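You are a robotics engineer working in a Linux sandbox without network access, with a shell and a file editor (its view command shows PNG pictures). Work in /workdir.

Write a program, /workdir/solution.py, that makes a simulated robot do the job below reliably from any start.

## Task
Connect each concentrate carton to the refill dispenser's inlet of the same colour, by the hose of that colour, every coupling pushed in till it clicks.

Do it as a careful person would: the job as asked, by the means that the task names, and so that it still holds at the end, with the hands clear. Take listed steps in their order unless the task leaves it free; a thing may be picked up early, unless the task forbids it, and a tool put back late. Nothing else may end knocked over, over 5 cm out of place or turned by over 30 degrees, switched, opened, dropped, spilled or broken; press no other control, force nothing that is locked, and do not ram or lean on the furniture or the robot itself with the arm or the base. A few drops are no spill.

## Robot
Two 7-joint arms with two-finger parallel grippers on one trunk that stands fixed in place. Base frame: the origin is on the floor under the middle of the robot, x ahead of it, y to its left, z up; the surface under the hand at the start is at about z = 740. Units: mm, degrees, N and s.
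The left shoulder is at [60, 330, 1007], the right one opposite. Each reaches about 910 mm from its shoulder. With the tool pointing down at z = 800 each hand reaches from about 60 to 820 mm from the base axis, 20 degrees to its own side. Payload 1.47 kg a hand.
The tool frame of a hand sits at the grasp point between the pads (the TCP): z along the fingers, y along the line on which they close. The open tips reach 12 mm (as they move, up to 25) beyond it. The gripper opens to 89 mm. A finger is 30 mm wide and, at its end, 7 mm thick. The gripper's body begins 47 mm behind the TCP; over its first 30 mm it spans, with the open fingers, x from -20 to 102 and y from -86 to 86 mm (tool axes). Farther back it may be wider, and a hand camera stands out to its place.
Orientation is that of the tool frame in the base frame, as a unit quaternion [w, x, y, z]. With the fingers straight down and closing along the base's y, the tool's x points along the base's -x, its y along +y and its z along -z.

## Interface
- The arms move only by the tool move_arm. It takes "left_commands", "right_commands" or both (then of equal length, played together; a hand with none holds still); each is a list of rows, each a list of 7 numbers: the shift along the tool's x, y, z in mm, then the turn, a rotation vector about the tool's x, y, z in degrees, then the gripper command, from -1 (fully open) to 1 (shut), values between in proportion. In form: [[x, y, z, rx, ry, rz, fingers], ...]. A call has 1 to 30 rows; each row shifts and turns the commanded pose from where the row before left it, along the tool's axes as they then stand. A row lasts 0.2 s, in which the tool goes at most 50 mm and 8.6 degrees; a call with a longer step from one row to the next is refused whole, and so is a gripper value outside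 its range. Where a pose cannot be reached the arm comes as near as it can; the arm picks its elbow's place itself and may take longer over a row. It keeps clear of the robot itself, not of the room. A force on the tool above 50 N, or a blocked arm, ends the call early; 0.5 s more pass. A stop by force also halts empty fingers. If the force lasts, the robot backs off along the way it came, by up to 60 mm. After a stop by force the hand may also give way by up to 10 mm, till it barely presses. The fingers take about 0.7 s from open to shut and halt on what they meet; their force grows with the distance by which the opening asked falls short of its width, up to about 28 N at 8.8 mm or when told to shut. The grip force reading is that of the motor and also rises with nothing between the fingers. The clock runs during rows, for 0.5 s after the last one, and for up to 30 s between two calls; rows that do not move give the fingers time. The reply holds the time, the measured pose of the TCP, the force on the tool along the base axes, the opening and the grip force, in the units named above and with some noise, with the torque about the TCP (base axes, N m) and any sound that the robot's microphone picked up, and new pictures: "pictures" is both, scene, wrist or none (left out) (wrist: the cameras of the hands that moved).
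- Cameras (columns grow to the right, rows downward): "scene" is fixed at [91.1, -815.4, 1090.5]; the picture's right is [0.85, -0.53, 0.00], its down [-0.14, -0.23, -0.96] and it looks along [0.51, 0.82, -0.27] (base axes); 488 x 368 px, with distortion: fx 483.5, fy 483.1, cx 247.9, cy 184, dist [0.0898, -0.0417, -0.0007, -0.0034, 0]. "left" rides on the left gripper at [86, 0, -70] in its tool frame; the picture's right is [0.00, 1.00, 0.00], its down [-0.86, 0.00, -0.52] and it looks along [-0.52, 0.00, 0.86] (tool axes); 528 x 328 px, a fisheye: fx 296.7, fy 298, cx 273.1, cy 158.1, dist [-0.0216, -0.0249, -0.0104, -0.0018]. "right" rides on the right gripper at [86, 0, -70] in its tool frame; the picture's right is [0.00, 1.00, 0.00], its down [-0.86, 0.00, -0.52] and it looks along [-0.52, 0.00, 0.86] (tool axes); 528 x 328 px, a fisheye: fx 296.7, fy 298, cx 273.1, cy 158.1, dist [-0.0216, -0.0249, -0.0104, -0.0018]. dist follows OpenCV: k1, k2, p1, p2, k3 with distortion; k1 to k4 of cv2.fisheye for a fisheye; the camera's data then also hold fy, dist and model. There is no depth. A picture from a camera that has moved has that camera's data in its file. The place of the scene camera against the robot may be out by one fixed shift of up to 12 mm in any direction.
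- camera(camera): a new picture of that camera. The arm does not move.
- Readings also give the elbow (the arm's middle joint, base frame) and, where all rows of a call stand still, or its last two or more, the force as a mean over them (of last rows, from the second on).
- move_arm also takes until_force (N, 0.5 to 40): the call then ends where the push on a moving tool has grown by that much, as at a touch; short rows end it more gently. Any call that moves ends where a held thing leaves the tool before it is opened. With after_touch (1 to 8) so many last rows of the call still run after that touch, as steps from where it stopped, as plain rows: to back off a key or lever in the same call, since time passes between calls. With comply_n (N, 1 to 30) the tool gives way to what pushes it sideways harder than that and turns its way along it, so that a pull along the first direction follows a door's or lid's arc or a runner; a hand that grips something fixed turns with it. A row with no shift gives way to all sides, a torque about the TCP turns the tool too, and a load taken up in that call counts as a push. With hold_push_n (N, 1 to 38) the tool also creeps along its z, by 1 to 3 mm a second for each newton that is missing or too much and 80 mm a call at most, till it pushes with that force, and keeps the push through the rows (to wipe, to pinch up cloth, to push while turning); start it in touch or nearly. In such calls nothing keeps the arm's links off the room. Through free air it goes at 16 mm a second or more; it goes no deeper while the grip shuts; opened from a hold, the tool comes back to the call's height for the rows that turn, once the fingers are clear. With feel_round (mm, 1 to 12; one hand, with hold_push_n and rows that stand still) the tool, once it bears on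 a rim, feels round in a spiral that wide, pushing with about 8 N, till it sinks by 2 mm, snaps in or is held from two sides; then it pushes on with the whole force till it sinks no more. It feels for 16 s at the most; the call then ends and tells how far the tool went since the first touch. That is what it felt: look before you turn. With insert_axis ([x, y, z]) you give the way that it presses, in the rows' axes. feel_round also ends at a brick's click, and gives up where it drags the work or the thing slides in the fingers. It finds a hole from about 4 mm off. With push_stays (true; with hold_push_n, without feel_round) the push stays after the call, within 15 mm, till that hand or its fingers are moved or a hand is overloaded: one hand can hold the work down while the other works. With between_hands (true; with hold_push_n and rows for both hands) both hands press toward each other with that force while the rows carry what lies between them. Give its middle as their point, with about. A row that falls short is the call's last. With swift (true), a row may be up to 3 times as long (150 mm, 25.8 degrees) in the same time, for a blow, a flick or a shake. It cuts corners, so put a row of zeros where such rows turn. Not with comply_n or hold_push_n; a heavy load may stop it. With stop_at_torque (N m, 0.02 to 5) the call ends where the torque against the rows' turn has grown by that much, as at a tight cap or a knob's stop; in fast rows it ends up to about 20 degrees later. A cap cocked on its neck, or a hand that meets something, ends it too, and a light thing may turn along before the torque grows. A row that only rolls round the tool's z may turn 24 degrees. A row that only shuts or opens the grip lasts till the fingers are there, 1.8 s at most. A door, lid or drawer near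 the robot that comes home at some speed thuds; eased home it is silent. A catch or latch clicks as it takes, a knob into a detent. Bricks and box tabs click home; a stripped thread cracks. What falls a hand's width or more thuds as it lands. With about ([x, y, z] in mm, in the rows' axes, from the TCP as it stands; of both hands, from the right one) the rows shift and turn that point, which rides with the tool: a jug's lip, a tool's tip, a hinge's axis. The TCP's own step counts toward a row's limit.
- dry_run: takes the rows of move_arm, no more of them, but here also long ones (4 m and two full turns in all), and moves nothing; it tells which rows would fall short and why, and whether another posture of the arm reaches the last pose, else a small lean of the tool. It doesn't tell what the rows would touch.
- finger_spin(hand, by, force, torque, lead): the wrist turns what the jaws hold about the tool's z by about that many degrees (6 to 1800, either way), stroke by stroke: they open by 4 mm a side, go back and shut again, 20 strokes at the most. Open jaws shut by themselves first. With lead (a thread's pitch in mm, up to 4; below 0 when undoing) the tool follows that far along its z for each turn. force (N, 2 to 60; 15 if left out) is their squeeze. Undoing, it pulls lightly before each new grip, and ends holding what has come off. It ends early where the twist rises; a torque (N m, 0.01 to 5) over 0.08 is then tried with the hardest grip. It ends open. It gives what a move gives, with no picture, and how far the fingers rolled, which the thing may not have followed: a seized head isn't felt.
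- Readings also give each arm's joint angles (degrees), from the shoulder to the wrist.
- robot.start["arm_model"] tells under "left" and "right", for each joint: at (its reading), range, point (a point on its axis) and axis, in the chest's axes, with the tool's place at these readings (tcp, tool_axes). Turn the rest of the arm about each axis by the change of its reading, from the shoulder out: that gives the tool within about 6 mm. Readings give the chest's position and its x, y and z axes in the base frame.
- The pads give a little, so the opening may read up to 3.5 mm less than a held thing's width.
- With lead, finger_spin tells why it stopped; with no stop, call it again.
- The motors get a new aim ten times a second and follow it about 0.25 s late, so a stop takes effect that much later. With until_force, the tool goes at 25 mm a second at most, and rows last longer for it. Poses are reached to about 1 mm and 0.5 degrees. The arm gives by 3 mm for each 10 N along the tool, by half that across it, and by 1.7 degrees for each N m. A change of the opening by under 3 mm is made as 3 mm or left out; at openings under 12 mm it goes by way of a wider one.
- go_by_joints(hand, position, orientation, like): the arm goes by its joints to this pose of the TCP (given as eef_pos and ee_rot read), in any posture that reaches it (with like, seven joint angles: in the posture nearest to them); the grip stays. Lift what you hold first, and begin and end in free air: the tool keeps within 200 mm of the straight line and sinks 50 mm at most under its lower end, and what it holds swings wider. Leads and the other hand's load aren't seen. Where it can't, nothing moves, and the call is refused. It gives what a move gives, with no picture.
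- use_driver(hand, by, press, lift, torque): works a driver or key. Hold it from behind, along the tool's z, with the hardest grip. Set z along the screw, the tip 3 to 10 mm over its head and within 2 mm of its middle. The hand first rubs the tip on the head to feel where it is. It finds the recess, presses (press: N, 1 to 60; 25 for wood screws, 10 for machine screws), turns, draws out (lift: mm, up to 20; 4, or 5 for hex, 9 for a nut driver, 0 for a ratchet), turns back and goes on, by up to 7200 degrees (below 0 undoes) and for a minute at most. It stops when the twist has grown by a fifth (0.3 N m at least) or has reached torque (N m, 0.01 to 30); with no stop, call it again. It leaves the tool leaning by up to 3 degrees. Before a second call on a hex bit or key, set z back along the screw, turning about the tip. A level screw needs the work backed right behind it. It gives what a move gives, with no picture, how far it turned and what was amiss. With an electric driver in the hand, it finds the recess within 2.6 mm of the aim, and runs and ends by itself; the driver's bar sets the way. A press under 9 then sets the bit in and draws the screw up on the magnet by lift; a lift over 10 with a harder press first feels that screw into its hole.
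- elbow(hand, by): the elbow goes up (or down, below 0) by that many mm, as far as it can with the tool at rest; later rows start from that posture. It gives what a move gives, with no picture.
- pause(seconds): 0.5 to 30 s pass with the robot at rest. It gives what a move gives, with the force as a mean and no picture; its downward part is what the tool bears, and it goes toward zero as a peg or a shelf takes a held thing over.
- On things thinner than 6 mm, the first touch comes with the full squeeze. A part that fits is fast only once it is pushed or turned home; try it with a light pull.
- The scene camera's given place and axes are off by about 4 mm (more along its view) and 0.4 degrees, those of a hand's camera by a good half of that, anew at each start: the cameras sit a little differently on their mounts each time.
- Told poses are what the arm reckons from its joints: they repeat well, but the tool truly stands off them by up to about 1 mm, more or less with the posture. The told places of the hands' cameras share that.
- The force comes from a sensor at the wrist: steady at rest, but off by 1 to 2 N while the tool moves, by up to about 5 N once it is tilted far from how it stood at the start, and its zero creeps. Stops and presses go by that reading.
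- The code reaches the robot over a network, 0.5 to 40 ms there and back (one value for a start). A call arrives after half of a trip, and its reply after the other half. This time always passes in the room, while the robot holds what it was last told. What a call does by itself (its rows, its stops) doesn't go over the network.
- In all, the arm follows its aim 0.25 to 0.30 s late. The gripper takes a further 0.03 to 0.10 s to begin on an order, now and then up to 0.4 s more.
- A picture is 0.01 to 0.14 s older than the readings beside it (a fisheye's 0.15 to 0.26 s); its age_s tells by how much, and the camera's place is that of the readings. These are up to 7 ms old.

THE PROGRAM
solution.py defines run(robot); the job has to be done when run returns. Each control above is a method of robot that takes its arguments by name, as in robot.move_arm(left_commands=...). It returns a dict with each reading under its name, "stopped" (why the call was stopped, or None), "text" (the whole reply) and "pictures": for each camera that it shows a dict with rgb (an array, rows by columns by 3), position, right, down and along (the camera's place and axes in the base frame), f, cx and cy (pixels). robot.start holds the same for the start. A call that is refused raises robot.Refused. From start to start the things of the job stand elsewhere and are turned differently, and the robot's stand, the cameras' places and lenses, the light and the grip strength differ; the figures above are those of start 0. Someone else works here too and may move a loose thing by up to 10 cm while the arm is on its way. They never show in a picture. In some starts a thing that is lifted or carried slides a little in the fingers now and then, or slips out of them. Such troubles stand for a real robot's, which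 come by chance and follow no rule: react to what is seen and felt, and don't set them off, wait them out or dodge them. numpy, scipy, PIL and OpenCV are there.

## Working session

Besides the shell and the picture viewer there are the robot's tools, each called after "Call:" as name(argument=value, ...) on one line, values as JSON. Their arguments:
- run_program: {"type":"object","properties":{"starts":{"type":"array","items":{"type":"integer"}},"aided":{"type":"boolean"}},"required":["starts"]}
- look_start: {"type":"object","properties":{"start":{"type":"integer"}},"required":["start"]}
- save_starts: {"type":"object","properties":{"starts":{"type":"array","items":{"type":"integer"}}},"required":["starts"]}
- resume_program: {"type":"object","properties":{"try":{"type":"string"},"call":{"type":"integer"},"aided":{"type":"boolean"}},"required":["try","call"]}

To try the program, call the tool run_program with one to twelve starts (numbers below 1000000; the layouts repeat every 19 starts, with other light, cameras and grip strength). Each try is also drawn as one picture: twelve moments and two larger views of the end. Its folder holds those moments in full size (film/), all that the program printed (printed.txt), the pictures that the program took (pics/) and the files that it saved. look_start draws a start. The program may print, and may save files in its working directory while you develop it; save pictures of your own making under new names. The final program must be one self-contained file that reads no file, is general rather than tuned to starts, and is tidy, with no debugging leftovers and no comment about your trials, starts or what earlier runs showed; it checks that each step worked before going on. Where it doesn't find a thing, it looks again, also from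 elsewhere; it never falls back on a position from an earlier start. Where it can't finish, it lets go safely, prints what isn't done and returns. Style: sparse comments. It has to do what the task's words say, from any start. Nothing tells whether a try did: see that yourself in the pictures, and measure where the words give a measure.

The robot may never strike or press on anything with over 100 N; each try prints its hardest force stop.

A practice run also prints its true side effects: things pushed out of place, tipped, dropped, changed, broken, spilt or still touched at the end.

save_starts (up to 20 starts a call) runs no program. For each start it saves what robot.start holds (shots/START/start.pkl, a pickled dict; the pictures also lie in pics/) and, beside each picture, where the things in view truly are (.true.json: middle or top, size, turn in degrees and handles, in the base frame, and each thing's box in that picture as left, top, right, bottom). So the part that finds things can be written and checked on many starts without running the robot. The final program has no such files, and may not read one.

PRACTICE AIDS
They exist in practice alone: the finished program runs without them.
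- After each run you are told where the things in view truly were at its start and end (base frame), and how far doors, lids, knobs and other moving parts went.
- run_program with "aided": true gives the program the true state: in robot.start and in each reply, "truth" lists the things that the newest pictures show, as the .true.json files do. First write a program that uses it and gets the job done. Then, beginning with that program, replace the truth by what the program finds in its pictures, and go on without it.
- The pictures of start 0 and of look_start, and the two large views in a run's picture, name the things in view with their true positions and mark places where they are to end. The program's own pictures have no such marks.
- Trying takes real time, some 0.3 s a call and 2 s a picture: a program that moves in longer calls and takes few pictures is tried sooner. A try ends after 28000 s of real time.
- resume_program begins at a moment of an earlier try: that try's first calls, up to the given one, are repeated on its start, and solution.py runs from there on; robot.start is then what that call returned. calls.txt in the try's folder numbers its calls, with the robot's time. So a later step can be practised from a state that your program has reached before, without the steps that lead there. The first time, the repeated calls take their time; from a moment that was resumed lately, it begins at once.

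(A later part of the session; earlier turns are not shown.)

```bash
cd /workdir && cat src/c_plan.py src/d_motion.py
```

```text
PARK_DEPTH, LEG_POINTS, WIDEST_SPAN = 95.0, 16, 305.0


@dataclass
class Layout:
    """The hoses seen from above. A place is depth + 1j * y, with the depth measured back from the sockets.

    Ends 2k and 2k + 1 belong to hose k, and so do sockets 2k and 2k + 1.
    """
    places: np.ndarray
    legs: np.ndarray  # from each end's nose to the middle of its hose
    over: np.ndarray  # over[a, b]: leg a lies on leg b
    plugged: np.ndarray
    movable: np.ndarray
    sockets: np.ndarray  # y; a plugged end has its own socket's
    park_ys: np.ndarray
    grips: np.ndarray  # bit sets of the arms and postures that serve each end,
    socket_grips: np.ndarray  # each socket,
    park_grips: np.ndarray  # and each parking place
    tolls: np.ndarray  # extra costs for an end's first move to each socket, then to each parking place
    hindrances: np.ndarray  # extra costs for taking an end before all others


def hanging_legs(ends, twins):
    """The U that a hose forms behind its two ends."""
    half_span = np.abs((ends - twins).imag) / 2
    apex = (ends + twins) / 2 + np.sqrt(np.maximum((HOSE_LENGTH / 2.18) ** 2 - half_span ** 2, 900.0))
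    share = np.linspace(0, 1, LEG_POINTS)[:, None] ** 1.2 * np.pi / 2
    noses = np.array([ends, twins])[:, None] - 20.0
    return noses + (apex - noses).real * np.sin(share) + 1j * (apex - noses).imag * (1 - np.cos(share))


def passing(legs, start, goal):
    """For a straight way: which legs it crosses, each drawn on to the sockets, and their gaps to its two ends."""
    length = np.abs(goal - start)[:, None] + 1e-3
    lines = np.concatenate([1j * legs[:1].imag, legs])
    local = (lines - start[:, None].astype("c8")) * ((goal - start + 1e-3).conj()[:, None] / length).astype("c8")
    along, aside = local.real.copy(), local.imag.copy()
    swaps = (aside[:-1] > 0) != (aside[1:] > 0)
    where = (along[1:] * aside[:-1] - along[:-1] * aside[1:]) / (aside[:-1] - aside[1:] + np.float32(1e-6))
    crossed = np.logical_xor.reduce(swaps & (where > 0) & (where < length))
    aside *= aside
    return crossed, *(np.sqrt((aside + (along - np.float32(end)) ** 2)[1:].min(axis=0)) for end in (0.0, length))


def schedule(layout, plans):
    """The moves of many plans in their order: the end, its parking place or -1, its socket, and whether it counts.

    For each end a plan holds when it is parked (never, if after it is plugged), when it is plugged, where it is
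    parked, and for every other end whether it changes sockets with its twin.
    """
    rows, count = np.arange(len(plans))[:, None], len(layout.places)
    wanted = (plans[..., :2] <= plans[..., 1:2]) & layout.movable[:, None]
    order = np.argsort(np.where(wanted, plans[..., :2], 9.0).reshape(len(plans), -1), axis=1, kind="stable")
    ends = order // 2
    spots = np.clip(plans[rows, ends, 2] * len(layout.park_ys), 0, len(layout.park_ys) - 1).astype(int)
    swaps = (plans[:, ::2, 3] > 0.5) & ~layout.plugged.reshape(-1, 2).any(axis=1)
    sockets = (np.arange(count) ^ swaps.repeat(2, axis=1))[rows, ends]
    return ends, np.where(order % 2, -1, spots), sockets, wanted.reshape(len(plans), -1)[rows, order]


def plan_costs(layout, plans):
    """Plays many plans on a simple model: a carried end passes over what it crosses and drags its hose behind."""
    moves = schedule(layout, plans)
    rows = np.arange(len(moves[0]))
    places, over, plugged, grips = (
        np.repeat(part[None], len(rows), axis=0) for part in (layout.places, layout.over, layout.plugged, layout.grips))
    legs = np.repeat(layout.legs.T[:, None].astype("c8"), len(rows), axis=1)
    guessed, moved, costs = np.zeros_like(plugged), np.zeros_like(plugged), np.zeros(len(rows))
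    hoses = np.arange(len(layout.places)) // 2
    for turn, (end, park, socket, counts) in enumerate(zip(*(part.T for part in moves))):
        if not counts.any():
            break
        twin, parking = end ^ 1, park >= 0
        start, other = places[rows, end], places[rows, twin]
        goal = np.where(parking, PARK_DEPTH + 1j * layout.park_ys[park], 12.0 + 1j * layout.sockets[socket])
        goal_grips = np.where(parking, layout.park_grips[park], layout.socket_grips[socket])
        foreign, others = hoses != (end // 2)[:, None], np.arange(len(hoses)) != end[:, None]
        loose, apart = ~plugged[rows, twin], (goal - other).imag
        sprung = 72.0 + 1j * (other.imag + np.sign(apart) * np.clip(0.8 * np.abs(apart) + 25.0, 70.0, 235.0))
        goal = np.where(parking & ~loose, sprung, goal)
        regrip = grips[rows, end] & layout.socket_grips[socket] == 0
        cost = parking * (0.9 + 5.0 * ((np.abs(goal - start) < 40.0) & ~regrip))
        cost += 15.0 * (grips[rows, end] & goal_grips == 0) + (parking & ~loose) * (np.abs(apart) - 260.0).clip(0) / 10.0
        cost += layout.tolls[end, np.where(parking, len(hoses) + park, socket)] * ~moved[rows, end]
        cost += layout.hindrances[end] * (turn == 0)

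        doubt = 1.0 * (guessed | guessed[rows, end][:, None])
        crossed, gaps, goal_gaps = passing(legs, start, goal + 35.0 * ~parking)
        crossed &= others
        nearness = np.clip((32.0 + 20.0 * doubt - gaps) / (16.0 + 14.0 * doubt), 0, 1) * others
        cost += (nearness * np.where(plugged | over[rows, :, end], 3.5, 1.2)).sum(axis=1)
        cost += parking * (np.clip((45.0 - goal_gaps) / 20.0, 0, 1) * others).sum(axis=1)

        on_end, on_twin = over[rows, :, end] & foreign, over[rows, :, twin] & foreign
        riding = np.maximum(1.0 * on_end, 0.7 * on_twin)
        above = riding.reshape(len(rows), -1, 2).max(axis=2).repeat(2, axis=1)
        anchored = plugged.reshape(len(rows), -1, 2).any(axis=2).repeat(2, axis=1)
        travel = np.abs(goal - start)
        links = crossed & ~over[rows, end]
        cost += (links * above * (2.5 + 1.0 * anchored)).sum(axis=1) + 4.0 * links[rows, twin]
        cost += (0.15 + (riding * ~plugged).max(axis=1) + 0.3 * above.max(axis=1)) * travel / 200.0
        over[rows, end] ^= crossed

        span = (other - goal).imag
        excess = np.abs(span) - np.clip(np.abs(span), 75.0, WIDEST_SPAN)
        pushed = other.real - 0.55 * (start - goal).real * np.clip((280.0 - np.abs(span)) / 100.0, 0, 1)
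        cost += np.where(loose, np.abs(excess) / 40.0 + np.clip((48.0 - pushed) / 18.0, 0, 1.5), excess.clip(0) / 10.0)
        other = np.where(loose, np.maximum(pushed, 28.0) + 1j * (other.imag - np.sign(span) * excess), other)
        places[rows, end], places[rows, twin] = goal, other
        legs[:, rows, end], legs[:, rows, twin] = hanging_legs(goal, other)
        plugged[rows, end], grips[rows, end] = ~parking, goal_grips
        guessed[rows, end] = guessed[rows, twin] = moved[rows, end] = True
        costs += counts * cost
    return costs


def vary(plans, movable, random):
    """Copies of the plans, each changed at one to three ends."""
    plans, rows = plans.copy(), np.arange(len(plans))
    for chance in (1.0, 0.5, 0.2):
        end = random.choice(movable, len(rows))
        park, plug, spot, swap = old = plans[rows, end].T
        a, b, c = random.random((3, len(rows)))
        never = np.full(len(rows), 2.0)
        options = np.array([
            old, (park, a, spot, swap), (park, a, spot, swap), (never, a, spot, swap), (never, plug, spot, swap),
            (np.minimum(park, 2.0 * (park > plug) + a * plug), plug, spot + 0.15 * (b - 0.5), swap),
            (park, plug, spot + 0.15 * (b - 0.5), swap), (a * plug, plug, b, swap), (a * c, c, b, swap),
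            (plug, plug + a * (1 - plug), b, swap), (park, plug, spot, 1 - swap)])
        kind = random.integers(1, len(options), len(rows)) * (random.random(len(rows)) < chance)
        plans[rows, end] = options[kind, :, rows]
    return plans


def best_plan(layout, earlier=None, crowd=256):
    """Anneals a crowd of plans, of which one is the earlier best; returns the best."""
    random, movable = np.random.default_rng(0), np.flatnonzero(layout.movable)
    plans = random.random((crowd, len(layout.places), 4)) * [1, 1, 1, 0] + [2, 0, 0, 0]
    if earlier is not None:
        plans[0] = earlier
    costs = plan_costs(layout, plans)
    best = costs.min(), plans[costs.argmin()].copy()
    for heat in np.geomspace(0.7, 0.12, 10 + 5 * len(movable) ** 2):
        trials = vary(plans, movable, random)
        trial_costs = plan_costs(layout, trials)
        taken = trial_costs < costs - heat * np.log(random.random(crowd))
        plans[taken], costs[taken] = trials[taken], trial_costs[taken]
        ranking = np.argsort(costs)
        parents = random.choice(ranking[:crowd // 3], 5)
        plans[ranking[-5:]], costs[ranking[-5:]] = plans[parents], costs[parents]
        if costs[ranking[0]] < best[0]:
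            best = costs[ranking[0]], plans[ranking[0]].copy()
    return best[1]


GRIP_TILT, APPROACH_OPENING, PINCH_OPENING, ROW_HEIGHT = 12.0, 26.0, 18.0, 100.0
GRIP_OFFSET = np.array([-12.0, 0.0, 20.6])  # the TCP in the frame of the coupling it holds
# Outermost points of a nearly shut hand in the tool frame: fingertips, knuckles, palm, camera, front box.
HAND_POINTS = np.array([[x, y * side, z] for side in (-1, 1) for x, y, z in (
    (-15, 20, 25.5), (15, 20, 25.5), (-15, 27, 16), (-8, 66, -40), (8, 66, -40), (-25, 52, -45), (25, 52, -45),
    (105, 18, -60), (-57, 20, -77))])
# The last joint's dead zone lies about straight ahead, so each posture serves one side of it.
ELBOW_OUT, ELBOW_IN = (50, -48, -46, 131, -33, 87, -163), (-59, -36, 34, 133, 19, 79, 145)


def grip_pose(coupling, table, along=0.0, lift=0.0):
    frame = axes(coupling.yaw, coupling.pitch if abs(coupling.pitch) > 9 else 0.0)
    tool = frame @ tool_axes(0, GRIP_TILT)
    position = coupling.centre + frame @ GRIP_OFFSET + along * heading(coupling.yaw)
    lowest = (position + HAND_POINTS @ tool.T)[:, 2].min()
    return position + UP * max(0.0, table + 1.0 + lift - lowest), tool


def seated(socket):
    """A coupling that is home in this socket."""
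    return Coupling(socket.colour, socket.centre - (BODY_HALF - 1) * socket.inward, socket.yaw, score=1.0, socket=socket)


class Rig:
    """The robot, its newest readings and its two arms."""

    def __init__(self, robot):
        self.robot = robot
        self.state, self.clicked = robot.start, False
        self.arms = [Arm(self, "right", -1.0), Arm(self, "left", 1.0)]

    def call(self, control, **arguments):
        self.state = getattr(self.robot, control)(**arguments)
        self.clicked |= any(sound in str(self.state.get("heard")) for sound in ("snap", "click"))
        return self.state

    def play(self, rows_by_arm, still=0, **options):
        """Runs rows of one or both arms together; false if they were stopped or fell short."""
        count = max(map(len, rows_by_arm.values())) + still
        for first in range(0, count, 30):
            commands = {}
            for arm, rows in rows_by_arm.items():
                commands.update(arm.commands((list(rows) + [np.zeros(6)] * count)[first:min(first + 30, count)]))
            reply = self.call("move_arm", **commands, **options)
            if reply["stopped"] or any("out of reach" in key for key in reply):
                note("   stop", len(LOG), *[(a.name, a.position, a.force) for a in rows_by_arm], (reply["stopped"] or "out of reach")[:70])  # dev
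                return False
        return True

    def look_from(self, poses):
        """A view from the camera of each of these arms, at its pose."""
        if self.play({arm: arm.rows([pose]) for arm, pose in poses.items()}, still=5, pictures="wrist"):
            if all(arm.name in self.state["pictures"] for arm in poses):
                return [arm.view() for arm in poses]
        self.play({arm: [] for arm in poses}, still=4)
        return [arm.look() for arm in poses]

    def withdraw(self):
        self.play({arm: arm.rows([(arm.rest, tool_axes())]) for arm in self.arms})


class Arm:
    def __init__(self, rig, name, side):
        self.rig, self.name, self.side = rig, name, side
        self.shoulder = np.array([60.0, 330.0 * side, 1007.0])
        self.rest = np.array([380.0, 420.0 * side, 1030.0])
        self.opening, self.bare_force = FULL_OPENING, np.zeros(3)
        self.mount, self.richness = np.zeros(6), np.ones(len(COLOURS))

    def reading(self, key):
        return np.array(self.rig.state[f"{self.name}_{key}"], float)

    @property
    def position(self):
        return self.reading("eef_pos")

    @property
    def tool(self):
        return Rotation.from_quat(np.roll(self.reading("ee_rot"), -1)).as_matrix()

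    @property
    def width(self):
        return float(self.reading("width"))

    @property
    def force(self):
        return self.reading("mean force" if f"{self.name}_mean force" in self.rig.state else "ft_force")

    @property
    def load(self):
        return self.force - self.bare_force

    def strain(self, posture, pose):
        """Below 1 where this posture suits a pose, by the arm's stretch and the last joint's range."""
        position, tool = pose
        run = position - 250.0 * tool[:, 2] - self.shoulder
        turn = wrap(np.degrees(np.arctan2(-tool[0, 1], tool[1, 1]) - np.arctan2(run[1], run[0]))) * self.side
        turn = turn if posture is ELBOW_IN else -turn
        return max(np.linalg.norm(run) / 712.0, 0.0 if turn > 150 else 0.8 + turn / 190.0)

    def nearer(self, position):
        """A place a little nearer to the shoulder, which leaves the arm some reach to spare."""
        return position + 35.0 * unit((self.shoulder - position) * [1, 1, 0])

    def rows(self, way, step=45.0, turn=8.0):
        """Rows that lead from the present pose through poses of (position, tool axes or None)."""
        position, tool, rows = self.position, self.tool, []
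        for goal, goal_tool in way:
            twist = np.zeros(3) if goal_tool is None else Rotation.from_matrix(tool.T @ goal_tool).as_rotvec(True)
            count = max(1, int(np.ceil(max(np.linalg.norm(goal - position) / step, np.linalg.norm(twist) / turn))))
            for _ in range(count):
                rows.append([*(tool.T @ (goal - position) / count), *(twist / count)])
                tool = tool @ Rotation.from_rotvec(twist / count, degrees=True).as_matrix()
            position = goal
        return rows

    def commands(self, rows):
        fingers = 1.0 - 2.0 * self.opening / FULL_OPENING
        return {f"{self.name}_commands": [[*map(float, row), fingers] for row in rows]}

    def play(self, rows, still=0, **options):
        return self.rig.play({self: rows}, still, **options)

    def move(self, *way, step=45.0, still=0, **options):
        return self.play(self.rows(way, step), still, **options)

    def shift(self, by, step=45.0, still=0, **options):
        return self.move((self.position + by, None), step=step, still=still, **options)

    def steer(self, by, tool, pivot):
        """Shifts, and tilts back about a point of the tool by what the wrist has given under load."""
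        sag = Rotation.from_matrix(self.tool.T @ tool).as_rotvec() * [0, 1, 0]
        level = self.tool @ Rotation.from_rotvec(sag).as_matrix()
        self.move((self.position + by + (self.tool - level) @ pivot, level), still=2)

    def weigh(self):
        """The mean force (N) and torque about the TCP (N mm) at rest."""
        readings = []
        for _ in range(4):
            self.play([], still=2)
            readings.append([self.force, 1000.0 * self.reading("wrist_torque")])
        return np.mean(readings, axis=0)

    def feel_to(self, *way, limit=6.0):
        """Goes slowly and stops at a touch."""
        return self.move(*way, step=5.0, until_force=limit)

    def hover(self, *way):
        """Goes through free air, and takes the force at the end as that of the bare hand."""
        self.move(*way, still=3)
        self.bare_force = self.force

    def land(self, *way, limit=5.0):
        """Comes down along the tool to the first pose and goes on through the others, very slowly at the last."""
        position, tool = way[0]
        if (position - self.position) @ tool[:, 2] > 30 and not self.feel_to((position - 26.0 * tool[:, 2], tool), limit=limit):
            return False
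        return self.move(*way, step=2.5, until_force=limit)

    def draw(self, way, most_pull):
        """Goes slowly with something in tow; false once that pulls back."""
        width = self.width
        for pose in way:
            for _ in range(4):
                if np.linalg.norm(self.position - pose[0]) < 2 or self.feel_to(pose, limit=most_pull + 0.5):
                    break
                self.play([], still=3)
                if np.linalg.norm(self.load) > most_pull or self.width < width - 3:
                    return False
            else:
                return False
        return True

    def let_go(self):
        """Opens and rises clear, giving way to any hose that hangs on a finger."""
        if self.opening < APPROACH_OPENING:
            self.grip(APPROACH_OPENING)
        clear = self.position - np.clip(self.rest[2] - 150.0 - self.position[2], 30.0, 110.0) * self.tool[:, 2]
        for attempt in range(7):
            if self.feel_to((clear, None), limit=2.5 + 0.3 * attempt) or not self.rig.state["stopped"]:
                break
            self.play([], still=3)
            give = unit(self.load * [1, 1, 0]) * min(6.0 * np.linalg.norm(self.load), 20.0)
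            note("   hooked", self.load)  # dev
            self.opening = min(self.opening + 4.0 * attempt, FULL_OPENING)
            self.feel_to((self.position + give, None))
            clear = clear + give
        self.grip(FULL_OPENING)

    def settle(self, position, tool, tolerance=0.5):
        for _ in range(3):
            if np.linalg.norm(self.position - position) > tolerance:
                self.move((position, tool), step=10.0, still=2)

    def grip(self, opening):
        self.opening = opening
        self.play([], still=3)

    def reaches(self, way):
        rows = self.rows(way, 200.0, 40.0)[:30]
        try:
            return not any("fall short" in key for key in self.rig.robot.dry_run(**self.commands(rows)))
        except self.rig.robot.Refused:
            return False

    def withdraw(self, posture=ELBOW_OUT):
        """Goes up to the resting place and takes a posture there."""
        position = self.position
        if position[2] < self.rest[2] - 100:
            self.move((np.array([position[0] - 20, position[1], self.rest[2] - 80]), None))
        self.opening = FULL_OPENING
        if np.linalg.norm(self.position - self.rest) > 5:
            self.move((self.rest, None))
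        if np.abs(self.reading("joint angles") - posture).max() > 25:
            upright = np.roll(Rotation.from_matrix(tool_axes()).as_quat(), 1)
            try:
                self.rig.call("go_by_joints", hand=self.name, position=self.rest.tolist(), orientation=upright.tolist(),
                              like=list(posture))
            except self.rig.robot.Refused:
                note("   posture refused", self.name, self.reading("joint angles").round())  # dev
                self.move((self.rest, tool_axes()))

    def look_from(self, position, tool):
        return self.rig.look_from({self: (position, tool)})[0]

    def look(self):
        return self.view(self.rig.robot.camera(camera=self.name))

    def view(self, reply=None):
        picture = (reply or self.rig.state)["pictures"][self.name]
        return View(picture, self.position, self.tool, self.width, self.mount, self.richness)
```

```bash
cd /workdir && cat src/e_scene.py
```

```text
@dataclass
class Entry:
    """How the fingers get round a coupling: where along its line they land and shut, and how far above the table."""
    cost: float
    landing: float = 0.0
    seat: float = 0.0
    lift: float = 0.0


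class Scene:
    """What is known of the sockets and hoses, and where the fingers have room."""

    def __init__(self, table):
        self.table = table
        self.sockets, self.ends, self.views = [], [], []

    @property
    def face(self):
        return float(np.percentile([socket.centre[0] for socket in self.sockets], 65))

    @property
    def row_span(self):
        places = [socket.centre[1] for socket in self.sockets]
        return min(places), max(places)

    def sockets_of(self, colour):
        return sorted((socket for socket in self.sockets if socket.colour == colour), key=lambda s: -s.centre[1])

    def is_free(self, place):
        """Whether a place lies before the row and away from its sockets."""
        return place[0] < self.face - 7 and all(np.linalg.norm(place - seated(s).centre) > 22 for s in self.sockets)

    def update(self, views):
        """Checks the filled sockets, and finds and follows the hoses."""
        self.views, self.ends = views, []
        low, high = self.row_span
        area = (self.face - 380, low - 190), (self.face - 10, high + 230)
        for colour in COLOURS:
            known = [self.check_seat(socket) for socket in self.sockets_of(colour) if socket.filled]
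            self.ends += find_ends(views, colour, self.table, area, [end for end in known if end], self.is_free)

    def check_seat(self, socket):
        end = seated(socket)
        near = nearest_views(self.views, end.centre)
        if near and coupling_scores(near, end, np.zeros((1, 3)))[0] < 0.25:
            hole = socket_scores(near, socket.centre + np.mgrid[-2:3:2, -2:3:2, -2:3:2].reshape(3, -1).T, socket.yaw)
            note("   seat doubtful", socket.colour, socket.centre, coupling_scores(near, end, np.zeros((1, 3)))[0], hole[socket.colour].max())  # dev
            if hole[socket.colour].max() > 0.7:
                socket.filled = False
                return None
            self.follow_seat(socket)
        return seated(socket)

    def follow_seat(self, socket):
        """Finds a filled socket again that has been moved, by the coupling that stands out of it."""
        centre, found = seated(socket).centre, []
        for place in thick_places(self.views, socket.colour, self.table, centre[:2] - 120, centre[:2] + [30, 120])[:4]:
            near = nearest_views(self.views, place)
            if near and place[2] > self.table + 20:
                found.append(match_coupling(near, socket.colour, np.r_[place[:2], centre[2]], self.table, range(-60, 61, 15)))
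        for seen in sorted(found, key=lambda seen: np.linalg.norm(seen.centre - centre)):
            own = all(np.linalg.norm(seen.centre - seated(other).centre) > 22 for other in self.sockets if other is not socket)
            if own and seen.score > 0.5 and abs(seen.centre[2] - centre[2]) < 7 and abs(seen.pitch) < 12:
                note("   seat moved", socket.colour, socket.centre, seen.centre, seen.yaw)  # dev
                socket.centre[:2], socket.yaw = seen.at(BODY_HALF - 1)[:2], seen.yaw
                return

    def row_front(self, *ys):
        """The least x of the row, cartons that stand forward included, between these places."""
        fronts = [socket.centre[0] - 40 * abs(socket.inward[1]) for socket in self.sockets
                  if min(ys) - 90 < socket.centre[1] < max(ys) + 90]
        return min(fronts + [self.face])

    def clears_row(self, pose):
        points = pose[0] + HAND_POINTS @ pose[1].T
        low = points[points[:, 2] < self.table + ROW_HEIGHT + 4]
        for socket in self.sockets:
            local = (low - socket.centre) @ axes(socket.yaw)
            if ((np.abs(local[:, 1]) < 50) & (local[:, 0] > -3)).any():
                return False
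            if socket.filled and ((local > [-37, -11, -45]) & (local < [0, 11, 12])).all(axis=1).any():
                return False
        return True

    def beads(self, end):
        """Beads along all hoses: middles, radii, and which belong to this end."""
        points, radii, own = [], [], []
        for other in self.ends:
            line = resample(other.leg, 4 * len(other.leg) - 3)
            along = 20.0 - 2.5 * np.arange(len(line))
            points.append(line)
            radii.append(np.select([np.abs(along) < BODY_HALF - 3, along > -22], [BODY_SIDE / 2, 5.0], HOSE_RADIUS))
            own.append(np.full(len(line), other is end))
        return np.vstack(points), np.concatenate(radii), np.concatenate(own)

    def entry(self, end, pose=None):
        """The freest way for the fingers to a coupling, with no other hose between them."""
        pose = pose or end
        if not self.is_free(pose.centre):
            return Entry(np.inf)
        points, radii, own = self.beads(end)
        kept = ~own | (np.linalg.norm(points - end.centre, axis=1) > 24)
        radii, own = radii[kept], own[kept]
        x, y, z = ((points[kept] - [*pose.centre[:2], self.table]) @ axes(pose.yaw)).T
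        x, top = x + z * np.tan(np.radians(GRIP_TILT)), z + radii

        def within(back, front, inner, outer):
            depth = np.minimum(np.minimum(x - back, front - x), np.minimum(np.abs(y) - inner, outer - np.abs(y)))
            return np.clip((depth + radii + 1.0) / 4.0, 0, 1) * radii / 12.0

        gap, options = APPROACH_OPENING / 2, [Entry(np.inf)]
        for lift in (0.0, 5.0):
            floor = max(lift, pose.centre[2] - self.table - BODY_SIDE / 2)
            met = np.clip((top - floor - 1.5) / 3.0, 0, 1)
            shoulder = np.where(top > floor + 10, 14.0, FINGER_THICK)
            clear = [at for at in np.arange(-70.0, 51.0, 5.0) if self.clears_row(grip_pose(pose, self.table, at, lift))]
            for seat in {0.0, -5.0}.intersection(clear):
                for along in clear:
                    landing = within(along - 21, along + 9, gap, gap + FINGER_THICK) @ met
                    trapped = within(along - 21, along + 9, -gap, gap - 2) @ (met * ~own)
                    swept = within(min(along, seat) - 21, max(along, seat) + 9, gap - 3, gap + shoulder) @ met
                    cost = 1.2 * landing + 3.0 * trapped + 0.4 * swept + 0.015 * abs(along) + 0.1 * (lift - seat)
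                    options.append(Entry(cost, along, seat, lift))
        return min(options, key=lambda option: option.cost)

    def lifting_place(self, end, start, yaw, front):
        """Where to draw a gripped coupling, no farther ahead than front, so that its nose rises under no other hose."""
        points, _, own = self.beads(end)
        options = []
        for back in range(0, 41, 10):
            place = start - back * heading(yaw)
            place[0] = min(place[0], front)
            x, y, z = ((points[~own] - place) @ axes(yaw)).T
            hooked = (x > 0) & (x < NOSE_TIP + 12) & (np.abs(y) < 14) & (z > 3)
            options.append((back + 20.0 * (NOSE_TIP + 12 - x[hooked]).max(initial=0.0), place))
        return min(options, key=lambda option: option[0])[1]

    def pinch(self, end, tried):
        """Where to pinch a coupling's hose clear of all others, and how to pull it from there; or None."""
        points, radii, own = self.beads(end)
        points, radii = points[~own], radii[~own]
        tops = points[:, 2] + radii
        raised = tops > self.table + 13.0
        anchors = [other.centre for other in self.ends if other.colour == end.colour and other.socket]
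        options = []
        for k, aside in product(range(6, min(len(end.leg) - 1, 19)), (0.0, -4.0, 4.0)):
            run = end.leg[k - 1] - end.leg[k + 1]
            yaw = (np.degrees(np.arctan2(run[1], run[0])) + 90.0) % 180.0 - 90.0
            place = end.leg[k] + aside * heading(yaw + 90.0)
            pose = np.r_[place[:2], max(place[2] - 5.0, self.table + 1.0) + FINGER_REACH + 0.5], tool_axes(yaw)
            if not self.clears_row(pose):
                continue
            local = np.abs((points - place) @ axes(yaw))[:, :2] - radii[:, None]
            reach = PINCH_OPENING / 2 + np.where(tops > pose[0][2] - FINGER_REACH + 10, 17.0, 10.0)
            cost = 0.07 * radii @ ((local[:, 0] < 18) & (local[:, 1] < reach))
            cost += 0.8 * (local[:, 0] < 17) @ np.clip((15.0 - local[:, 1]) / 8.0, 0, 1)
            cost += 0.12 * k + abs(yaw) / 90 + abs(aside) / 10
            cost += sum(2.0 * (np.linalg.norm(pose[0] - old) < 15) for old in tried)
            away = unit((place - end.centre) * [1, 1, 0])
            for turn, length in product(range(-45, 46, 15), (65.0, 40.0)):
                pull = length * axes(turn) @ away
                slack = all(np.linalg.norm(place + pull - anchor) < HOSE_LENGTH - 100 - 10 * k for anchor in anchors)
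                if slack and pull[0] < -25 and place[0] + pull[0] > self.face - 270:
                    path = place[:2] + np.outer([0.4, 0.7, 1.0], pull[:2])
                    brushed = (np.linalg.norm(points[raised, None, :2] - path, axis=2).min(axis=1) < 22).sum()
                    room = np.linalg.norm((points - end.centre - pull)[:, :2], axis=1).min()
                    extra = 0.1 * brushed + max(45.0 - room, 0.0) / 15.0 + abs(turn) / 90 + 40.0 / length
                    options.append((cost + extra, *pose, pull))
        note("   pinch cost %.1f" % min([o[0] for o in options] + [99]))  # dev
        return min(options, key=lambda option: option[0])[1:] if options else None
```

```bash
cd /workdir && sed -n 1,300p src/f_job.py
```

```text
TABLE_HEIGHT, CARRY_HEIGHT, MOST_SKEW, MOST_ROUNDS = 740.0, 68.0, 5.5, 60
MISS_PUSH, HOME_PUSH, MOST_PUSH = 13.0, 24.0, 42.0  # the hardest push outside the hole, after the click, and before it


@dataclass
class Hold:
    """A coupling's middle and axes in the frame of the tool that holds it."""
    centre: np.ndarray
    frame: np.ndarray

    def pose(self, centre, yaw):
        """The tool's pose that sets the coupling level at this place."""
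        tool = axes(yaw) @ self.frame.T
        return centre - tool @ self.centre, tool

    def before(self, socket, gap=0.0, aside=0.0):
        """The tool's pose that sets the coupling's nose a gap before this socket."""
        return self.pose(socket.centre + axes(socket.yaw) @ [-NOSE_TIP - gap, aside, 0.0], socket.yaw)

    def yaw(self, tool):
        ahead = tool @ self.frame[:, 0]
        return np.degrees(np.arctan2(ahead[1], ahead[0]))

    @property
    def nose(self):
        return self.centre + NOSE_TIP * self.frame[:, 0]


USUAL_HOLD = Hold(-GRIP_OFFSET @ tool_axes(0, GRIP_TILT), tool_axes(0, GRIP_TILT).T)


@dataclass
class Record:
    """What has happened to one end of a hose."""
    place: np.ndarray = None
    parkings: int = 0
    misses: int = 0
    snags: tuple = ()
    pinches: tuple = ()
    grip: tuple = None

    def note_place(self, place):
        if self.place is not None and np.linalg.norm(place - self.place) > 25:
            self.misses, self.pinches = 0, ()
        self.place = place


class Job:
    def __init__(self, robot):
        self.rig = Rig(robot)
        self.scene = Scene(TABLE_HEIGHT)
        self.grips = [(arm, posture) for posture in (ELBOW_OUT, ELBOW_IN) for arm in self.rig.arms]
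        self.records = [Record() for _ in range(2 * len(COLOURS))]
        self.plan = None

    def find_row(self):
        """Calibrates the hand cameras and finds the sockets."""
        views, table = [], self.scene.table
        for arm in self.rig.arms:
            arm.withdraw()
        for stands in (((410, 270, 215, 26), (410, 90, 215, 26), (350, 170, 250, -8)),
                       ((430, 380, 170, 30), (430, 170, 170, 30), (420, 20, 190, 30))):
            for arm in self.rig.arms:
                own = [arm.look_from(np.array([x, y * arm.side, table + z]), tool_axes(0, tilt)) for x, y, z, tilt in stands]
                if len(views) < 2 * len(stands):
                    arm.mount, arm.richness = calibrate_mount(own), measure_richness(own)
                    for view in own:
                        view.set_mount(arm.mount)
                        view.set_richness(arm.richness)
                views += own
                arm.withdraw()
            self.scene.sockets = find_sockets(views, table, (440, -560), (840, 560))
            note("sockets", [(s.colour[:2], s.centre[:2].round().tolist(), round(float(s.score), 2)) for s in self.scene.sockets])  # dev
            if len(self.scene.sockets) == len(self.records):
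                break
        return bool(self.scene.sockets)

    def survey(self, aside=0.0):
        scene, views = self.scene, []
        for back, shift, tilt in ((210, -100, -14), (100, -85, -8), (100, 85, -8), (210, 100, -14)):
            middle = np.array([scene.face - back, np.mean(scene.row_span) + shift, scene.table + 250])
            views += self.rig.look_from({arm: (middle + [0, (170 + aside) * arm.side, 0], tool_axes(0, tilt))
                                         for arm in self.rig.arms})
        self.rig.withdraw()
        scene.update(views)
        note("survey", len(LOG), " ".join("%s(%d,%d,%d)%d/%.1f/%d" % (e.colour[:2], scene.face - e.centre[0], e.centre[1], e.centre[2] - 749, e.yaw, e.score, len(e.leg)) for e in scene.ends if not e.socket))  # dev
        keep(scene)  # dev

    def number_ends(self):
        """Ends and sockets by the planner's numbers, None where not seen; an end keeps its number between rounds."""
        ends, sockets = [], []
        for number, colour in enumerate(COLOURS):
            pair = sorted((end for end in self.scene.ends if end.colour == colour), key=lambda end: -end.centre[1])
            pair, seats = (pair + [None] * 2)[:2], (self.scene.sockets_of(colour) + [None] * 2)[:2]
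            records = self.records[2 * number:2 * number + 2]
            pair = min(pair, pair[::-1], key=lambda order: sum(
                np.linalg.norm(end.centre - record.place) for end, record in zip(order, records)
                if end and record.place is not None))
            if any(end and end.socket and end.socket is not seat for end, seat in zip(pair, seats)):
                seats.reverse()
            for end, record in zip(pair, records):
                if end:
                    record.note_place(end.centre)
            ends, sockets = ends + pair, sockets + seats
        return ends, sockets

    def grip_set(self, pose):
        return sum(1 << k for k, (arm, posture) in enumerate(self.grips) if arm.strain(posture, pose) < 1)

    def lay_out(self, ends, sockets, spots):
        scene, count = self.scene, len(ends)

        def flat(points):
            return scene.face - points[..., 0] + 1j * points[..., 1]

        legs = np.array([flat(resample(end.leg, LEG_POINTS)) if end else np.full(LEG_POINTS, 900.0 + 0j) for end in ends])
        places = np.array([flat((ends[k] or ends[k ^ 1]).centre) if ends[k] or ends[k ^ 1] else 900.0 for k in range(count)])
        over = np.zeros((count, count), bool)
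        for a, b in zip(*np.triu_indices(count, 1)):
            if ends[a] and ends[b] and a // 2 != b // 2:
                over[a, b], over[b, a] = lies_over(scene.views, ends[a], ends[b])
        plugged = np.array([bool(end and end.socket) for end in ends])
        movable = np.array([bool(ends[k] and sockets[k] and sockets[k ^ 1]) for k in range(count)]) & ~plugged
        socket_ys = np.array([socket.centre[1] if socket else 0.0 for socket in sockets])
        goals, tolls = np.r_[socket_ys, spots[:, 1]], np.zeros((count, count + len(spots)))
        for toll, record in zip(tolls, self.records):
            toll[count:] = 0.8 * record.parkings ** 2
            for y in record.snags:
                toll += 2.0 * (np.abs(goals - y) < 30)
        return Layout(
            places, legs, over, plugged, movable, socket_ys, spots[:, 1],
            grips=np.array([self.grip_set(grip_pose(end, scene.table)) if end else 0 for end in ends]),
            socket_grips=np.array([self.grip_set(grip_pose(seated(s), scene.table)) if s else 0 for s in sockets]),
            park_grips=np.array([self.grip_set(USUAL_HOLD.pose(spot, 0.0)) for spot in spots]), tolls=tolls,
            hindrances=np.array([min(scene.entry(end).cost, 6.0) * 0.6 + 1.5 * max(record.misses - 1, 0) if free else 0.0
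                                 for end, record, free in zip(ends, self.records, movable)]))

    def ready_arm(self, way, record):
        """An arm, in a posture in which it can go this way, and after a miss rather another; or None."""
        strains = [max(arm.strain(posture, pose) for pose in way) + 0.03 * (posture is ELBOW_IN) for arm, posture in self.grips]
        for k in np.argsort(np.add(strains, [0.2 * (record.misses > 0 and grip is record.grip) for grip in self.grips])):
            arm, posture = self.grips[k]
            if strains[k] < 1.12:
                arm.withdraw(posture)
                if arm.reaches(way):
                    record.grip = self.grips[k]
                    return arm
                note("   cannot reach", arm.name, posture[0], "%.2f" % strains[k])  # dev
                arm.withdraw()
        return None

    def take_step(self):
        """Plans the remaining moves and makes the first; false if there is none."""
        scene = self.scene
        if self.straighten_row():
            return True
        ends, sockets = self.number_ends()
        low, high = scene.row_span
        spots = np.array([[scene.face - PARK_DEPTH, y, scene.table + BODY_SIDE / 2]
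                          for y in np.linspace(low - 60, high + 90, 50)])
        layout = self.lay_out(ends, sockets, spots)
        for end, record, movable in zip(ends, self.records, layout.movable):
            if movable and len(record.pinches) < 2 and np.isinf(scene.entry(end).cost) and self.tug(end, record):
                return True
        for _ in range(6 if layout.movable.any() else 0):
            self.plan = best_plan(layout, self.plan)
            number, spot, seat = (part[0, 0] for part in schedule(layout, self.plan[None])[:3])
            note("plan", describe(layout, self.plan))  # dev
            end, record, socket = ends[number], self.records[number], sockets[seat] if spot < 0 else None
            if scene.entry(end).cost > 7.0 + 3.5 * (len(record.pinches) - record.misses) and self.tug(end, record):
                return True
            goal = seated(socket).centre if socket else spots[spot]
            grip, final = grip_pose(end, scene.table), USUAL_HOLD.pose(goal, 0.0)
            arm = self.ready_arm([(final[0] + [-50, 0, 100], final[1]), (grip[0] + UP * 90, grip[1]), grip,
                                  (final[0] + [-35, 0, 40], final[1]), final], record)
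            if arm:
                note("--", len(LOG), arm.name, end.colour, end.centre, round(end.yaw), "plug" if socket else "park", goal)  # dev
                self.move_end(arm, end, record, socket, goal)
                self.plan[number, 0] = 2.0
                arm.withdraw()
                return True
            layout.tolls[number] += 20.0 * (np.abs(np.r_[layout.sockets, layout.park_ys] - goal[1]) < (35 if spot >= 0 else 1))
            layout.hindrances[number] += 1.0
        return False

    def move_end(self, arm, end, record, socket, goal):
        hold = self.pick_up(arm, end) if socket is None or self.ready_socket(arm, socket) else None
        if hold is None:
            note("FAILED pick")  # dev
            record.misses += 1
        else:
            record.misses, record.pinches = 0, ()
            start = arm.position + arm.tool @ hold.centre
            if socket:
                goal = socket.centre - (NOSE_TIP + 25.0) * socket.inward
            if not self.carry(arm, hold, end, goal, socket.yaw if socket else 0.0, min(3.0 + 1.0 * len(record.snags), 7.0)):
                note("FAILED carry")  # dev
                record.snags += (goal[1],)
                if arm.width > 15:
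                    here = arm.position + arm.tool @ hold.centre
                    self.set_down(arm, hold, here + (start - here) * min(1.0, 60.0 / (np.linalg.norm(start - here) + 1)))
            elif socket is None:
                record.parkings += 1
                self.set_down(arm, hold, goal)
            elif not self.plug_in(arm, hold, socket) and arm.width > 15:
                note("FAILED plug")  # dev
                record.snags += (socket.centre[1],)
                self.set_down(arm, hold, socket.centre - PARK_DEPTH * socket.inward)
            record.place = arm.position + arm.tool @ hold.centre
        arm.let_go()

    def measure_socket(self, arm, socket):
        position, tool = USUAL_HOLD.before(socket)
        frame = axes(socket.yaw)
        arm.move((position + frame @ [-50, 0, 130], tool))
        views = [arm.look_from(position + frame @ offset, tool) for offset in ([-12, 45, 85], [-60, 0, 56], [-12, -45, 85])]
        seen = fit_socket(views, socket, self.scene.table)
        note("   socket", socket.colour, socket.centre, seen and (seen.centre, round(seen.yaw, 1), round(float(seen.score), 2)))  # dev
        if seen:
            socket.centre, socket.yaw = seen.centre, seen.yaw if abs(seen.yaw) > 2.5 else 0.0
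        return seen is not None

    def seek_socket(self, arm, socket):
        """Looks from farther back for a socket that is not where it was."""
        scene = self.scene
        stand = np.array([scene.face - 230, socket.centre[1], scene.table + 190])
        views = [arm.look_from(stand + offset, tool_axes(0, 15)) for offset in ([0, 90, 0], [-20, 0, -30], [0, -90, 0])]
        corners = socket.centre[:2] - 130, socket.centre[:2] + [40, 130]
        found = [seen for yaw in range(-45, 46, 15) for seen in find_sockets(views, scene.table, *corners, yaw)
                 if seen.colour == socket.colour and all(np.linalg.norm(seen.centre - other.centre) > 25
                                                         for other in scene.sockets if other is not socket)]
        if found:
            best = max(found, key=lambda seen: seen.score)
            socket.centre, socket.yaw = best.centre, best.yaw
        return bool(found)

    def back_up_carton(self, arm, socket):
        """Slides a carton back to its rail, and there swings it square about its rear, so that it can take the push."""
        at_rail = socket.centre[0] > self.scene.face - 16
        position, tool = USUAL_HOLD.pose(socket.centre - 28.0 * socket.inward + UP * 19, socket.yaw)
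        arm.opening = 0.0
        arm.hover((np.r_[position[:2], max(arm.position[2], position[2] + 75)], tool), (position + UP * 75, tool))
        if arm.feel_to((position, tool)):
            goal = np.r_[self.scene.face - 14.0, position[1:]]
            socket.backed = not arm.move((goal, tool_axes(socket.yaw / 2, GRIP_TILT)), step=2.5, until_force=14) or at_rail
            socket.centre[0] = min(max(arm.position[0] + 19.0, socket.centre[0]), self.scene.face)
            if at_rail and abs(socket.yaw) > MOST_SKEW:
                swing = np.array([0.0, 1.2 * CARTON_DEPTH * socket.inward[1], 0.0])
                arm.move((arm.position + swing, tool_axes(0, GRIP_TILT)), step=2.5, hold_push_n=6, insert_axis=arm.tool[0].tolist())
                note("   swung", swing, arm.position, arm.load)  # dev
                socket.centre, socket.yaw = socket.centre + 0.75 * swing, 0.0
            arm.shift([-12.0, 0, 0])
        arm.let_go()

    def straighten_row(self):
        """Slides back a carton that stands in the hand's way to its neighbours; false if there is none."""
        for socket in self.scene.sockets:
            if socket.centre[0] < self.scene.face - 20 and socket.shoves < 3:
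                socket.shoves += 1
                pose = USUAL_HOLD.pose(socket.centre, socket.yaw)
                arm = self.ready_arm([(pose[0] + [-50, 0, 130], pose[1]), pose], Record())
                if arm:
                    note("-- shove", len(LOG), socket.colour, socket.centre)  # dev
                    if socket.filled:
                        self.back_up_carton(arm, socket)
                    else:
                        self.ready_socket(arm, socket)
                    arm.withdraw()
                    return True
        return False

    def ready_socket(self, arm, socket):
        for attempt in range(4):
            if not (self.measure_socket(arm, socket) or self.seek_socket(arm, socket) and self.measure_socket(arm, socket)):
                return False
            at_rail = socket.centre[0] > self.scene.face - (14.0 if socket.backed else 5.0)
            if attempt == 3 or at_rail and abs(socket.yaw) <= MOST_SKEW:
                return True
            self.back_up_carton(arm, socket)

    def measure_coupling(self, arm, end):
        table = self.scene.table
        position, tool = grip_pose(end, table)
        above = arm.nearer(position + UP * 135)
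        arm.move((arm.nearer(np.r_[arm.position[:2], max(arm.position[2], table + 160)]), None), (above, tool))
        if np.linalg.norm(arm.position - above) > 15:
            return None
        height = 70 if position[0] < self.scene.row_front(position[1]) - 110 else 100
        views = [arm.look_from(position + axes(end.yaw) @ offset, tool)
                 for offset in ([15, 0, 135], [-5, 45, height + 10], [-5, -45, height + 10], [-20, 0, height])]
        seen = match_coupling(views, end.colour, end.centre, table, end.yaw + np.arange(-20, 21, 10))
        note("   coupling", seen.centre, "ypr", np.array([seen.yaw, seen.pitch, seen.roll]), "%.2f" % seen.score)  # dev
        lay_on_table(seen, views, table)
        return seen if seen.score > 0.33 else None

    def pick_up(self, arm, end):
        """Grips a coupling by its body; returns the hold, or None."""
        seen = self.measure_coupling(arm, end)
```

```bash
cd /workdir && sed -n '301,$p' src/f_job.py
```

```text
        entry = self.scene.entry(end, seen) if seen else Entry(np.inf)
        note("   entry", "%.1f" % entry.cost, entry.landing, entry.seat, entry.lift)  # dev
        if not np.isfinite(entry.cost):
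            return None
        position, tool = grip_pose(seen, self.scene.table, entry.seat, entry.lift)
        landing = position + (entry.landing - entry.seat) * heading(seen.yaw)
        above = landing - 75.0 * tool_axes(seen.yaw, GRIP_TILT)[:, 2]
        arm.opening = APPROACH_OPENING + 7.0 * abs(np.sin(np.radians(2 * seen.roll)))
        arm.hover((np.r_[above[:2], arm.position[2]], tool))
        if not arm.land((landing, tool), (position, tool)):
            rise = arm.position[2] - position[2] + 1.5
            if rise > 9 or not arm.land((arm.position + UP * 1.5, tool), (position + UP * rise, tool)):
                return None
        else:
            arm.settle(position, tool, 0.8)
        arm.grip(0.0)
        if arm.width > 20.5 and arm.position[2] < position[2] + 3:
            arm.grip(APPROACH_OPENING + 2)
            arm.shift(UP * 6.0, still=1)
            arm.grip(0.0)
        if not 16.0 < arm.width < 20.5:
            note("   width", arm.width)  # dev
            return None
        return Hold((seen.centre - arm.position) @ arm.tool * [1, 0, 1], tool.T @ axes(seen.yaw, seen.pitch))

    def carry(self, arm, hold, end, goal, yaw, most_pull):
        """Lifts the coupling over the other hoses to above a place; false if it snags or is lost."""
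        scene, start = self.scene, arm.position + arm.tool @ hold.centre
        height, front = scene.table + CARRY_HEIGHT, scene.row_front(start[1], goal[1]) - 52.0
        back = scene.lifting_place(end, start, hold.yaw(arm.tool), front) - start
        note("   back out", back) if np.linalg.norm(back) > 1 else 0  # dev
        way = [(arm.position + UP * 8 + back, arm.tool), (arm.position + back + UP * (height - start[2]), arm.tool),
               hold.pose(np.array([min(goal[0], front), goal[1], height]), yaw), hold.pose(np.r_[goal[:2], height], yaw)]
        carried = arm.draw(way, most_pull)
        note("   carried", arm.load)  # dev
        return carried and arm.width > 15

    def set_down(self, arm, hold, place):
        """Lays the held coupling on the table, turned as it is."""
        scene = self.scene
        place = np.array([min(place[0], scene.row_front(place[1]) - 75.0), place[1], scene.table + BODY_SIDE / 2 + 0.5])
        position, tool = hold.pose(place, hold.yaw(arm.tool))
        arm.feel_to((np.r_[position[:2], arm.position[2]], tool))
        arm.land((position, tool), limit=4.0)

    def press_home(self, arm, hold, socket, inside=False):
        """Pushes the held coupling on till it has clicked home or goes no farther; returns how deep its nose is."""
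        at_face, tool = hold.before(socket)
        inward, rest, touch = socket.inward, arm.force, None
        most = 0  # dev
        for _ in range(36):
            force = arm.force - rest
            push, depth = -force @ inward, (arm.position - at_face) @ inward
            if touch is None and push > 3:
                touch = depth
            inside = inside or self.rig.clicked or touch is not None and (depth > 4.0 or depth - touch > 2.5)
            if depth > 19 or push > (HOME_PUSH if self.rig.clicked else MOST_PUSH if inside else MISS_PUSH):
                note("   heard snap" if self.rig.clicked else "   no click:", "push %.0f touch %.1f depth %.1f" % (most, touch or 0, depth), force)  # dev
                break
            most = push  # dev
            give = 0.1 * (force + push * inward) * inside
            arm.steer((2.5 if touch is None else 1.8 if push < 25 else 1.1) * inward + give, tool, hold.nose)
        for _ in range(6 if inside else 0):
            force = arm.force - rest
            if np.linalg.norm(force) > 3:
                arm.steer(0.2 * force, tool, hold.nose)
        return (arm.position - at_face) @ inward

    def line_up(self, arm, hold, socket, gap, aside=0.0):
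        """Brings the held nose to a gap before the socket; false if something is in the way or it is lost."""
        before, tool = hold.before(socket, gap, aside)
        if np.linalg.norm(arm.position - before) > 1.0:
            if not arm.feel_to((np.r_[before[:2] - 3.0 * socket.inward[:2], arm.position[2]], tool), (before, tool), limit=8.0):
                arm.shift(-6.0 * socket.inward)
                return False
            arm.play([], still=2)
            arm.settle(before, tool)
        return arm.width > 15

    def check_hold(self, arm, hold, socket):
        """The hold as the camera sees it; as that can't tell back from down, a slipped nose is also touched on the disc."""
        held = Coupling(socket.colour, arm.position + arm.tool @ hold.centre, socket.yaw)
        rise, pitch = slip_in_hand(arm.look(), held)
        note("   in hand", hold.centre - USUAL_HOLD.centre, rise, pitch)  # dev
        slipped = Hold(hold.centre + rise * hold.frame[:, 2], hold.frame @ axes(0, pitch))
        if abs(rise) < 2.0 and abs(pitch) < 8:
            return slipped if np.linalg.norm(slipped.nose - hold.nose) > 2.0 else hold
        if arm.width > 15 and self.line_up(arm, slipped, socket, 8.0, aside=9.5):
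            at_disc = slipped.before(socket, aside=9.5)[0]
            if not arm.move((at_disc + 16.0 * socket.inward, None), step=1.2, until_force=3.0):
                back = (arm.position - at_disc) @ socket.inward - 1.0
                note("   probe back %.1f" % back, arm.load)  # dev
                slipped.centre += hold.frame @ [-back, 0.0, 0.55 * back] * (abs(back) > 1.5)
            arm.shift(-8.0 * socket.inward, step=10.0)
        return slipped

    def back_off(self, arm, hold, socket, depth):
        """Draws a nose back that has missed the hole; returns the hold as corrected by where it bore on the disc."""
        inward, position, pressed = socket.inward, arm.position, arm.weigh()
        arm.shift(-(max(depth, 0.0) + 9.0) * inward, step=5.0)
        force, torque = pressed - arm.weigh()
        if force @ inward > -5.0:
            return hold
        miss = position + np.cross(force, torque) / (force @ force) - socket.centre
        miss -= force * (miss @ inward) / (force @ inward)
        note("   missed by", miss, force)  # dev
        error = np.clip(0.4 * np.linalg.norm(miss), 2.0, 3.5) * unit(miss) + (1.0 - depth) * inward
        return Hold(hold.centre + error @ arm.tool, hold.frame)

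    def plug_in(self, arm, hold, socket):
        """Brings the held coupling into its socket; true if it has clicked in."""
        inward, self.rig.clicked = socket.inward, False
        self.line_up(arm, hold, socket, 7.0)
        hold = self.check_hold(arm, hold, socket)
        for search in (0, 0, 0, 0, 5):
            if not self.line_up(arm, hold, socket, 7.0):
                continue
            if search:
                arm.shift(5.0 * inward)
                arm.play([], still=5, hold_push_n=8, feel_round=search, insert_axis=(arm.tool.T @ inward).tolist())
                note("   felt", arm.position - hold.before(socket)[0], self.rig.state.get("heard"))  # dev
                arm.shift(-1.0 * inward, still=3)
            depth = self.press_home(arm, hold, socket)
            if self.rig.clicked or depth > 7:
                self.finish_seating(arm, socket)
                break
            hold = self.back_off(arm, hold, socket, depth)
        socket.filled = self.rig.clicked
        return socket.filled

    def regrip(self, arm, socket, depth):
        """Grips a half-seated coupling anew, in line with the hole; false if it has fallen out."""
        arm.grip(APPROACH_OPENING)
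        arm.settle(*USUAL_HOLD.before(socket, -depth), 0.8)
        arm.grip(0.0)
        note("   regrip", arm.width)  # dev
        return arm.width > 15

    def finish_seating(self, arm, socket):
        """Pushes a half-seated coupling on with fresh grips; one that does not click is drawn out again."""
        for depth in (5.0, 3.0, 4.0):
            if self.rig.clicked or not self.regrip(arm, socket, depth):
                return
            self.press_home(arm, USUAL_HOLD, socket, inside=True)
        if not self.rig.clicked and self.regrip(arm, socket, 5.0):
            arm.feel_to((arm.position - 20.0 * socket.inward, None), limit=15.0)
            note("   drawn out", arm.load)  # dev

    def tug(self, end, record):
        """Pinches the hose behind a coupling that can't be gripped, and draws it out into the open."""
        pinch = self.scene.pinch(end, record.pinches)
        if pinch is None:
            return False
        position, tool, pull = pinch
        arm = self.ready_arm([(position + UP * 130, tool), (position, tool), (position + pull, tool)], record)
        record.pinches += (position,)
        if arm is None:
            return False
        note("-- tug", len(LOG), arm.name, end.colour, end.centre, position, pull)  # dev
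        arm.opening = PINCH_OPENING
        arm.hover((position + UP * 130, tool), (position + UP * 70, tool))
        arm.land((position, tool))
        arm.grip(0.0)
        note("   pinch", arm.width)  # dev
        if 2.5 < arm.width < 8.5:
            start = arm.position + UP * 2.0
            if arm.draw([(start + 0.25 * pull + UP * 12, tool), (start + pull + UP * 12, tool)], min(1.6 + 0.4 * len(record.pinches), 4.0)):
                arm.land((start + pull + UP * 4, tool), limit=3.0)
            else:
                note("   tug held", arm.load)  # dev
                arm.feel_to((arm.position + 0.4 * (start - arm.position), tool))
        arm.let_go()
        arm.withdraw()
        return True

    def clear_hands(self):
        """Lays down whatever is held, and withdraws both arms."""
        for arm in self.rig.arms:
            if arm.opening == 0.0:
                arm.land((np.r_[arm.position[:2], self.scene.table + GRIP_OFFSET[2] + BODY_SIDE / 2], arm.tool))
            if arm.opening < FULL_OPENING:
                arm.let_go()
            arm.withdraw()

    def work(self):
        """Looks and moves by turns till every socket is filled; after an idle round it looks from elsewhere."""
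        if not self.find_row():
            return
        idle = 0
        for _ in range(MOST_ROUNDS):
            try:
                self.survey(60.0 * idle)
                if all(socket.filled for socket in self.scene.sockets):
                    break
                idle = 0 if self.take_step() else idle + 1
            except (self.rig.robot.Refused, ValueError) as trouble:
                print(f"A move was given up: {trouble}")
                self.clear_hands()
                idle += 1
            if idle > 3:
                break

    def report(self):
        missing = {colour: 2 - sum(socket.filled for socket in self.scene.sockets_of(colour)) for colour in COLOURS}
        for colour, count in missing.items():
            if count:
                print(f"Not done: {count} of the {colour} hose's two couplings not clicked in.")
        if not any(missing.values()):
            print("Done: every coupling has clicked in.")


def run(robot):
    job = Job(robot)
    job.work()
    job.report()
```

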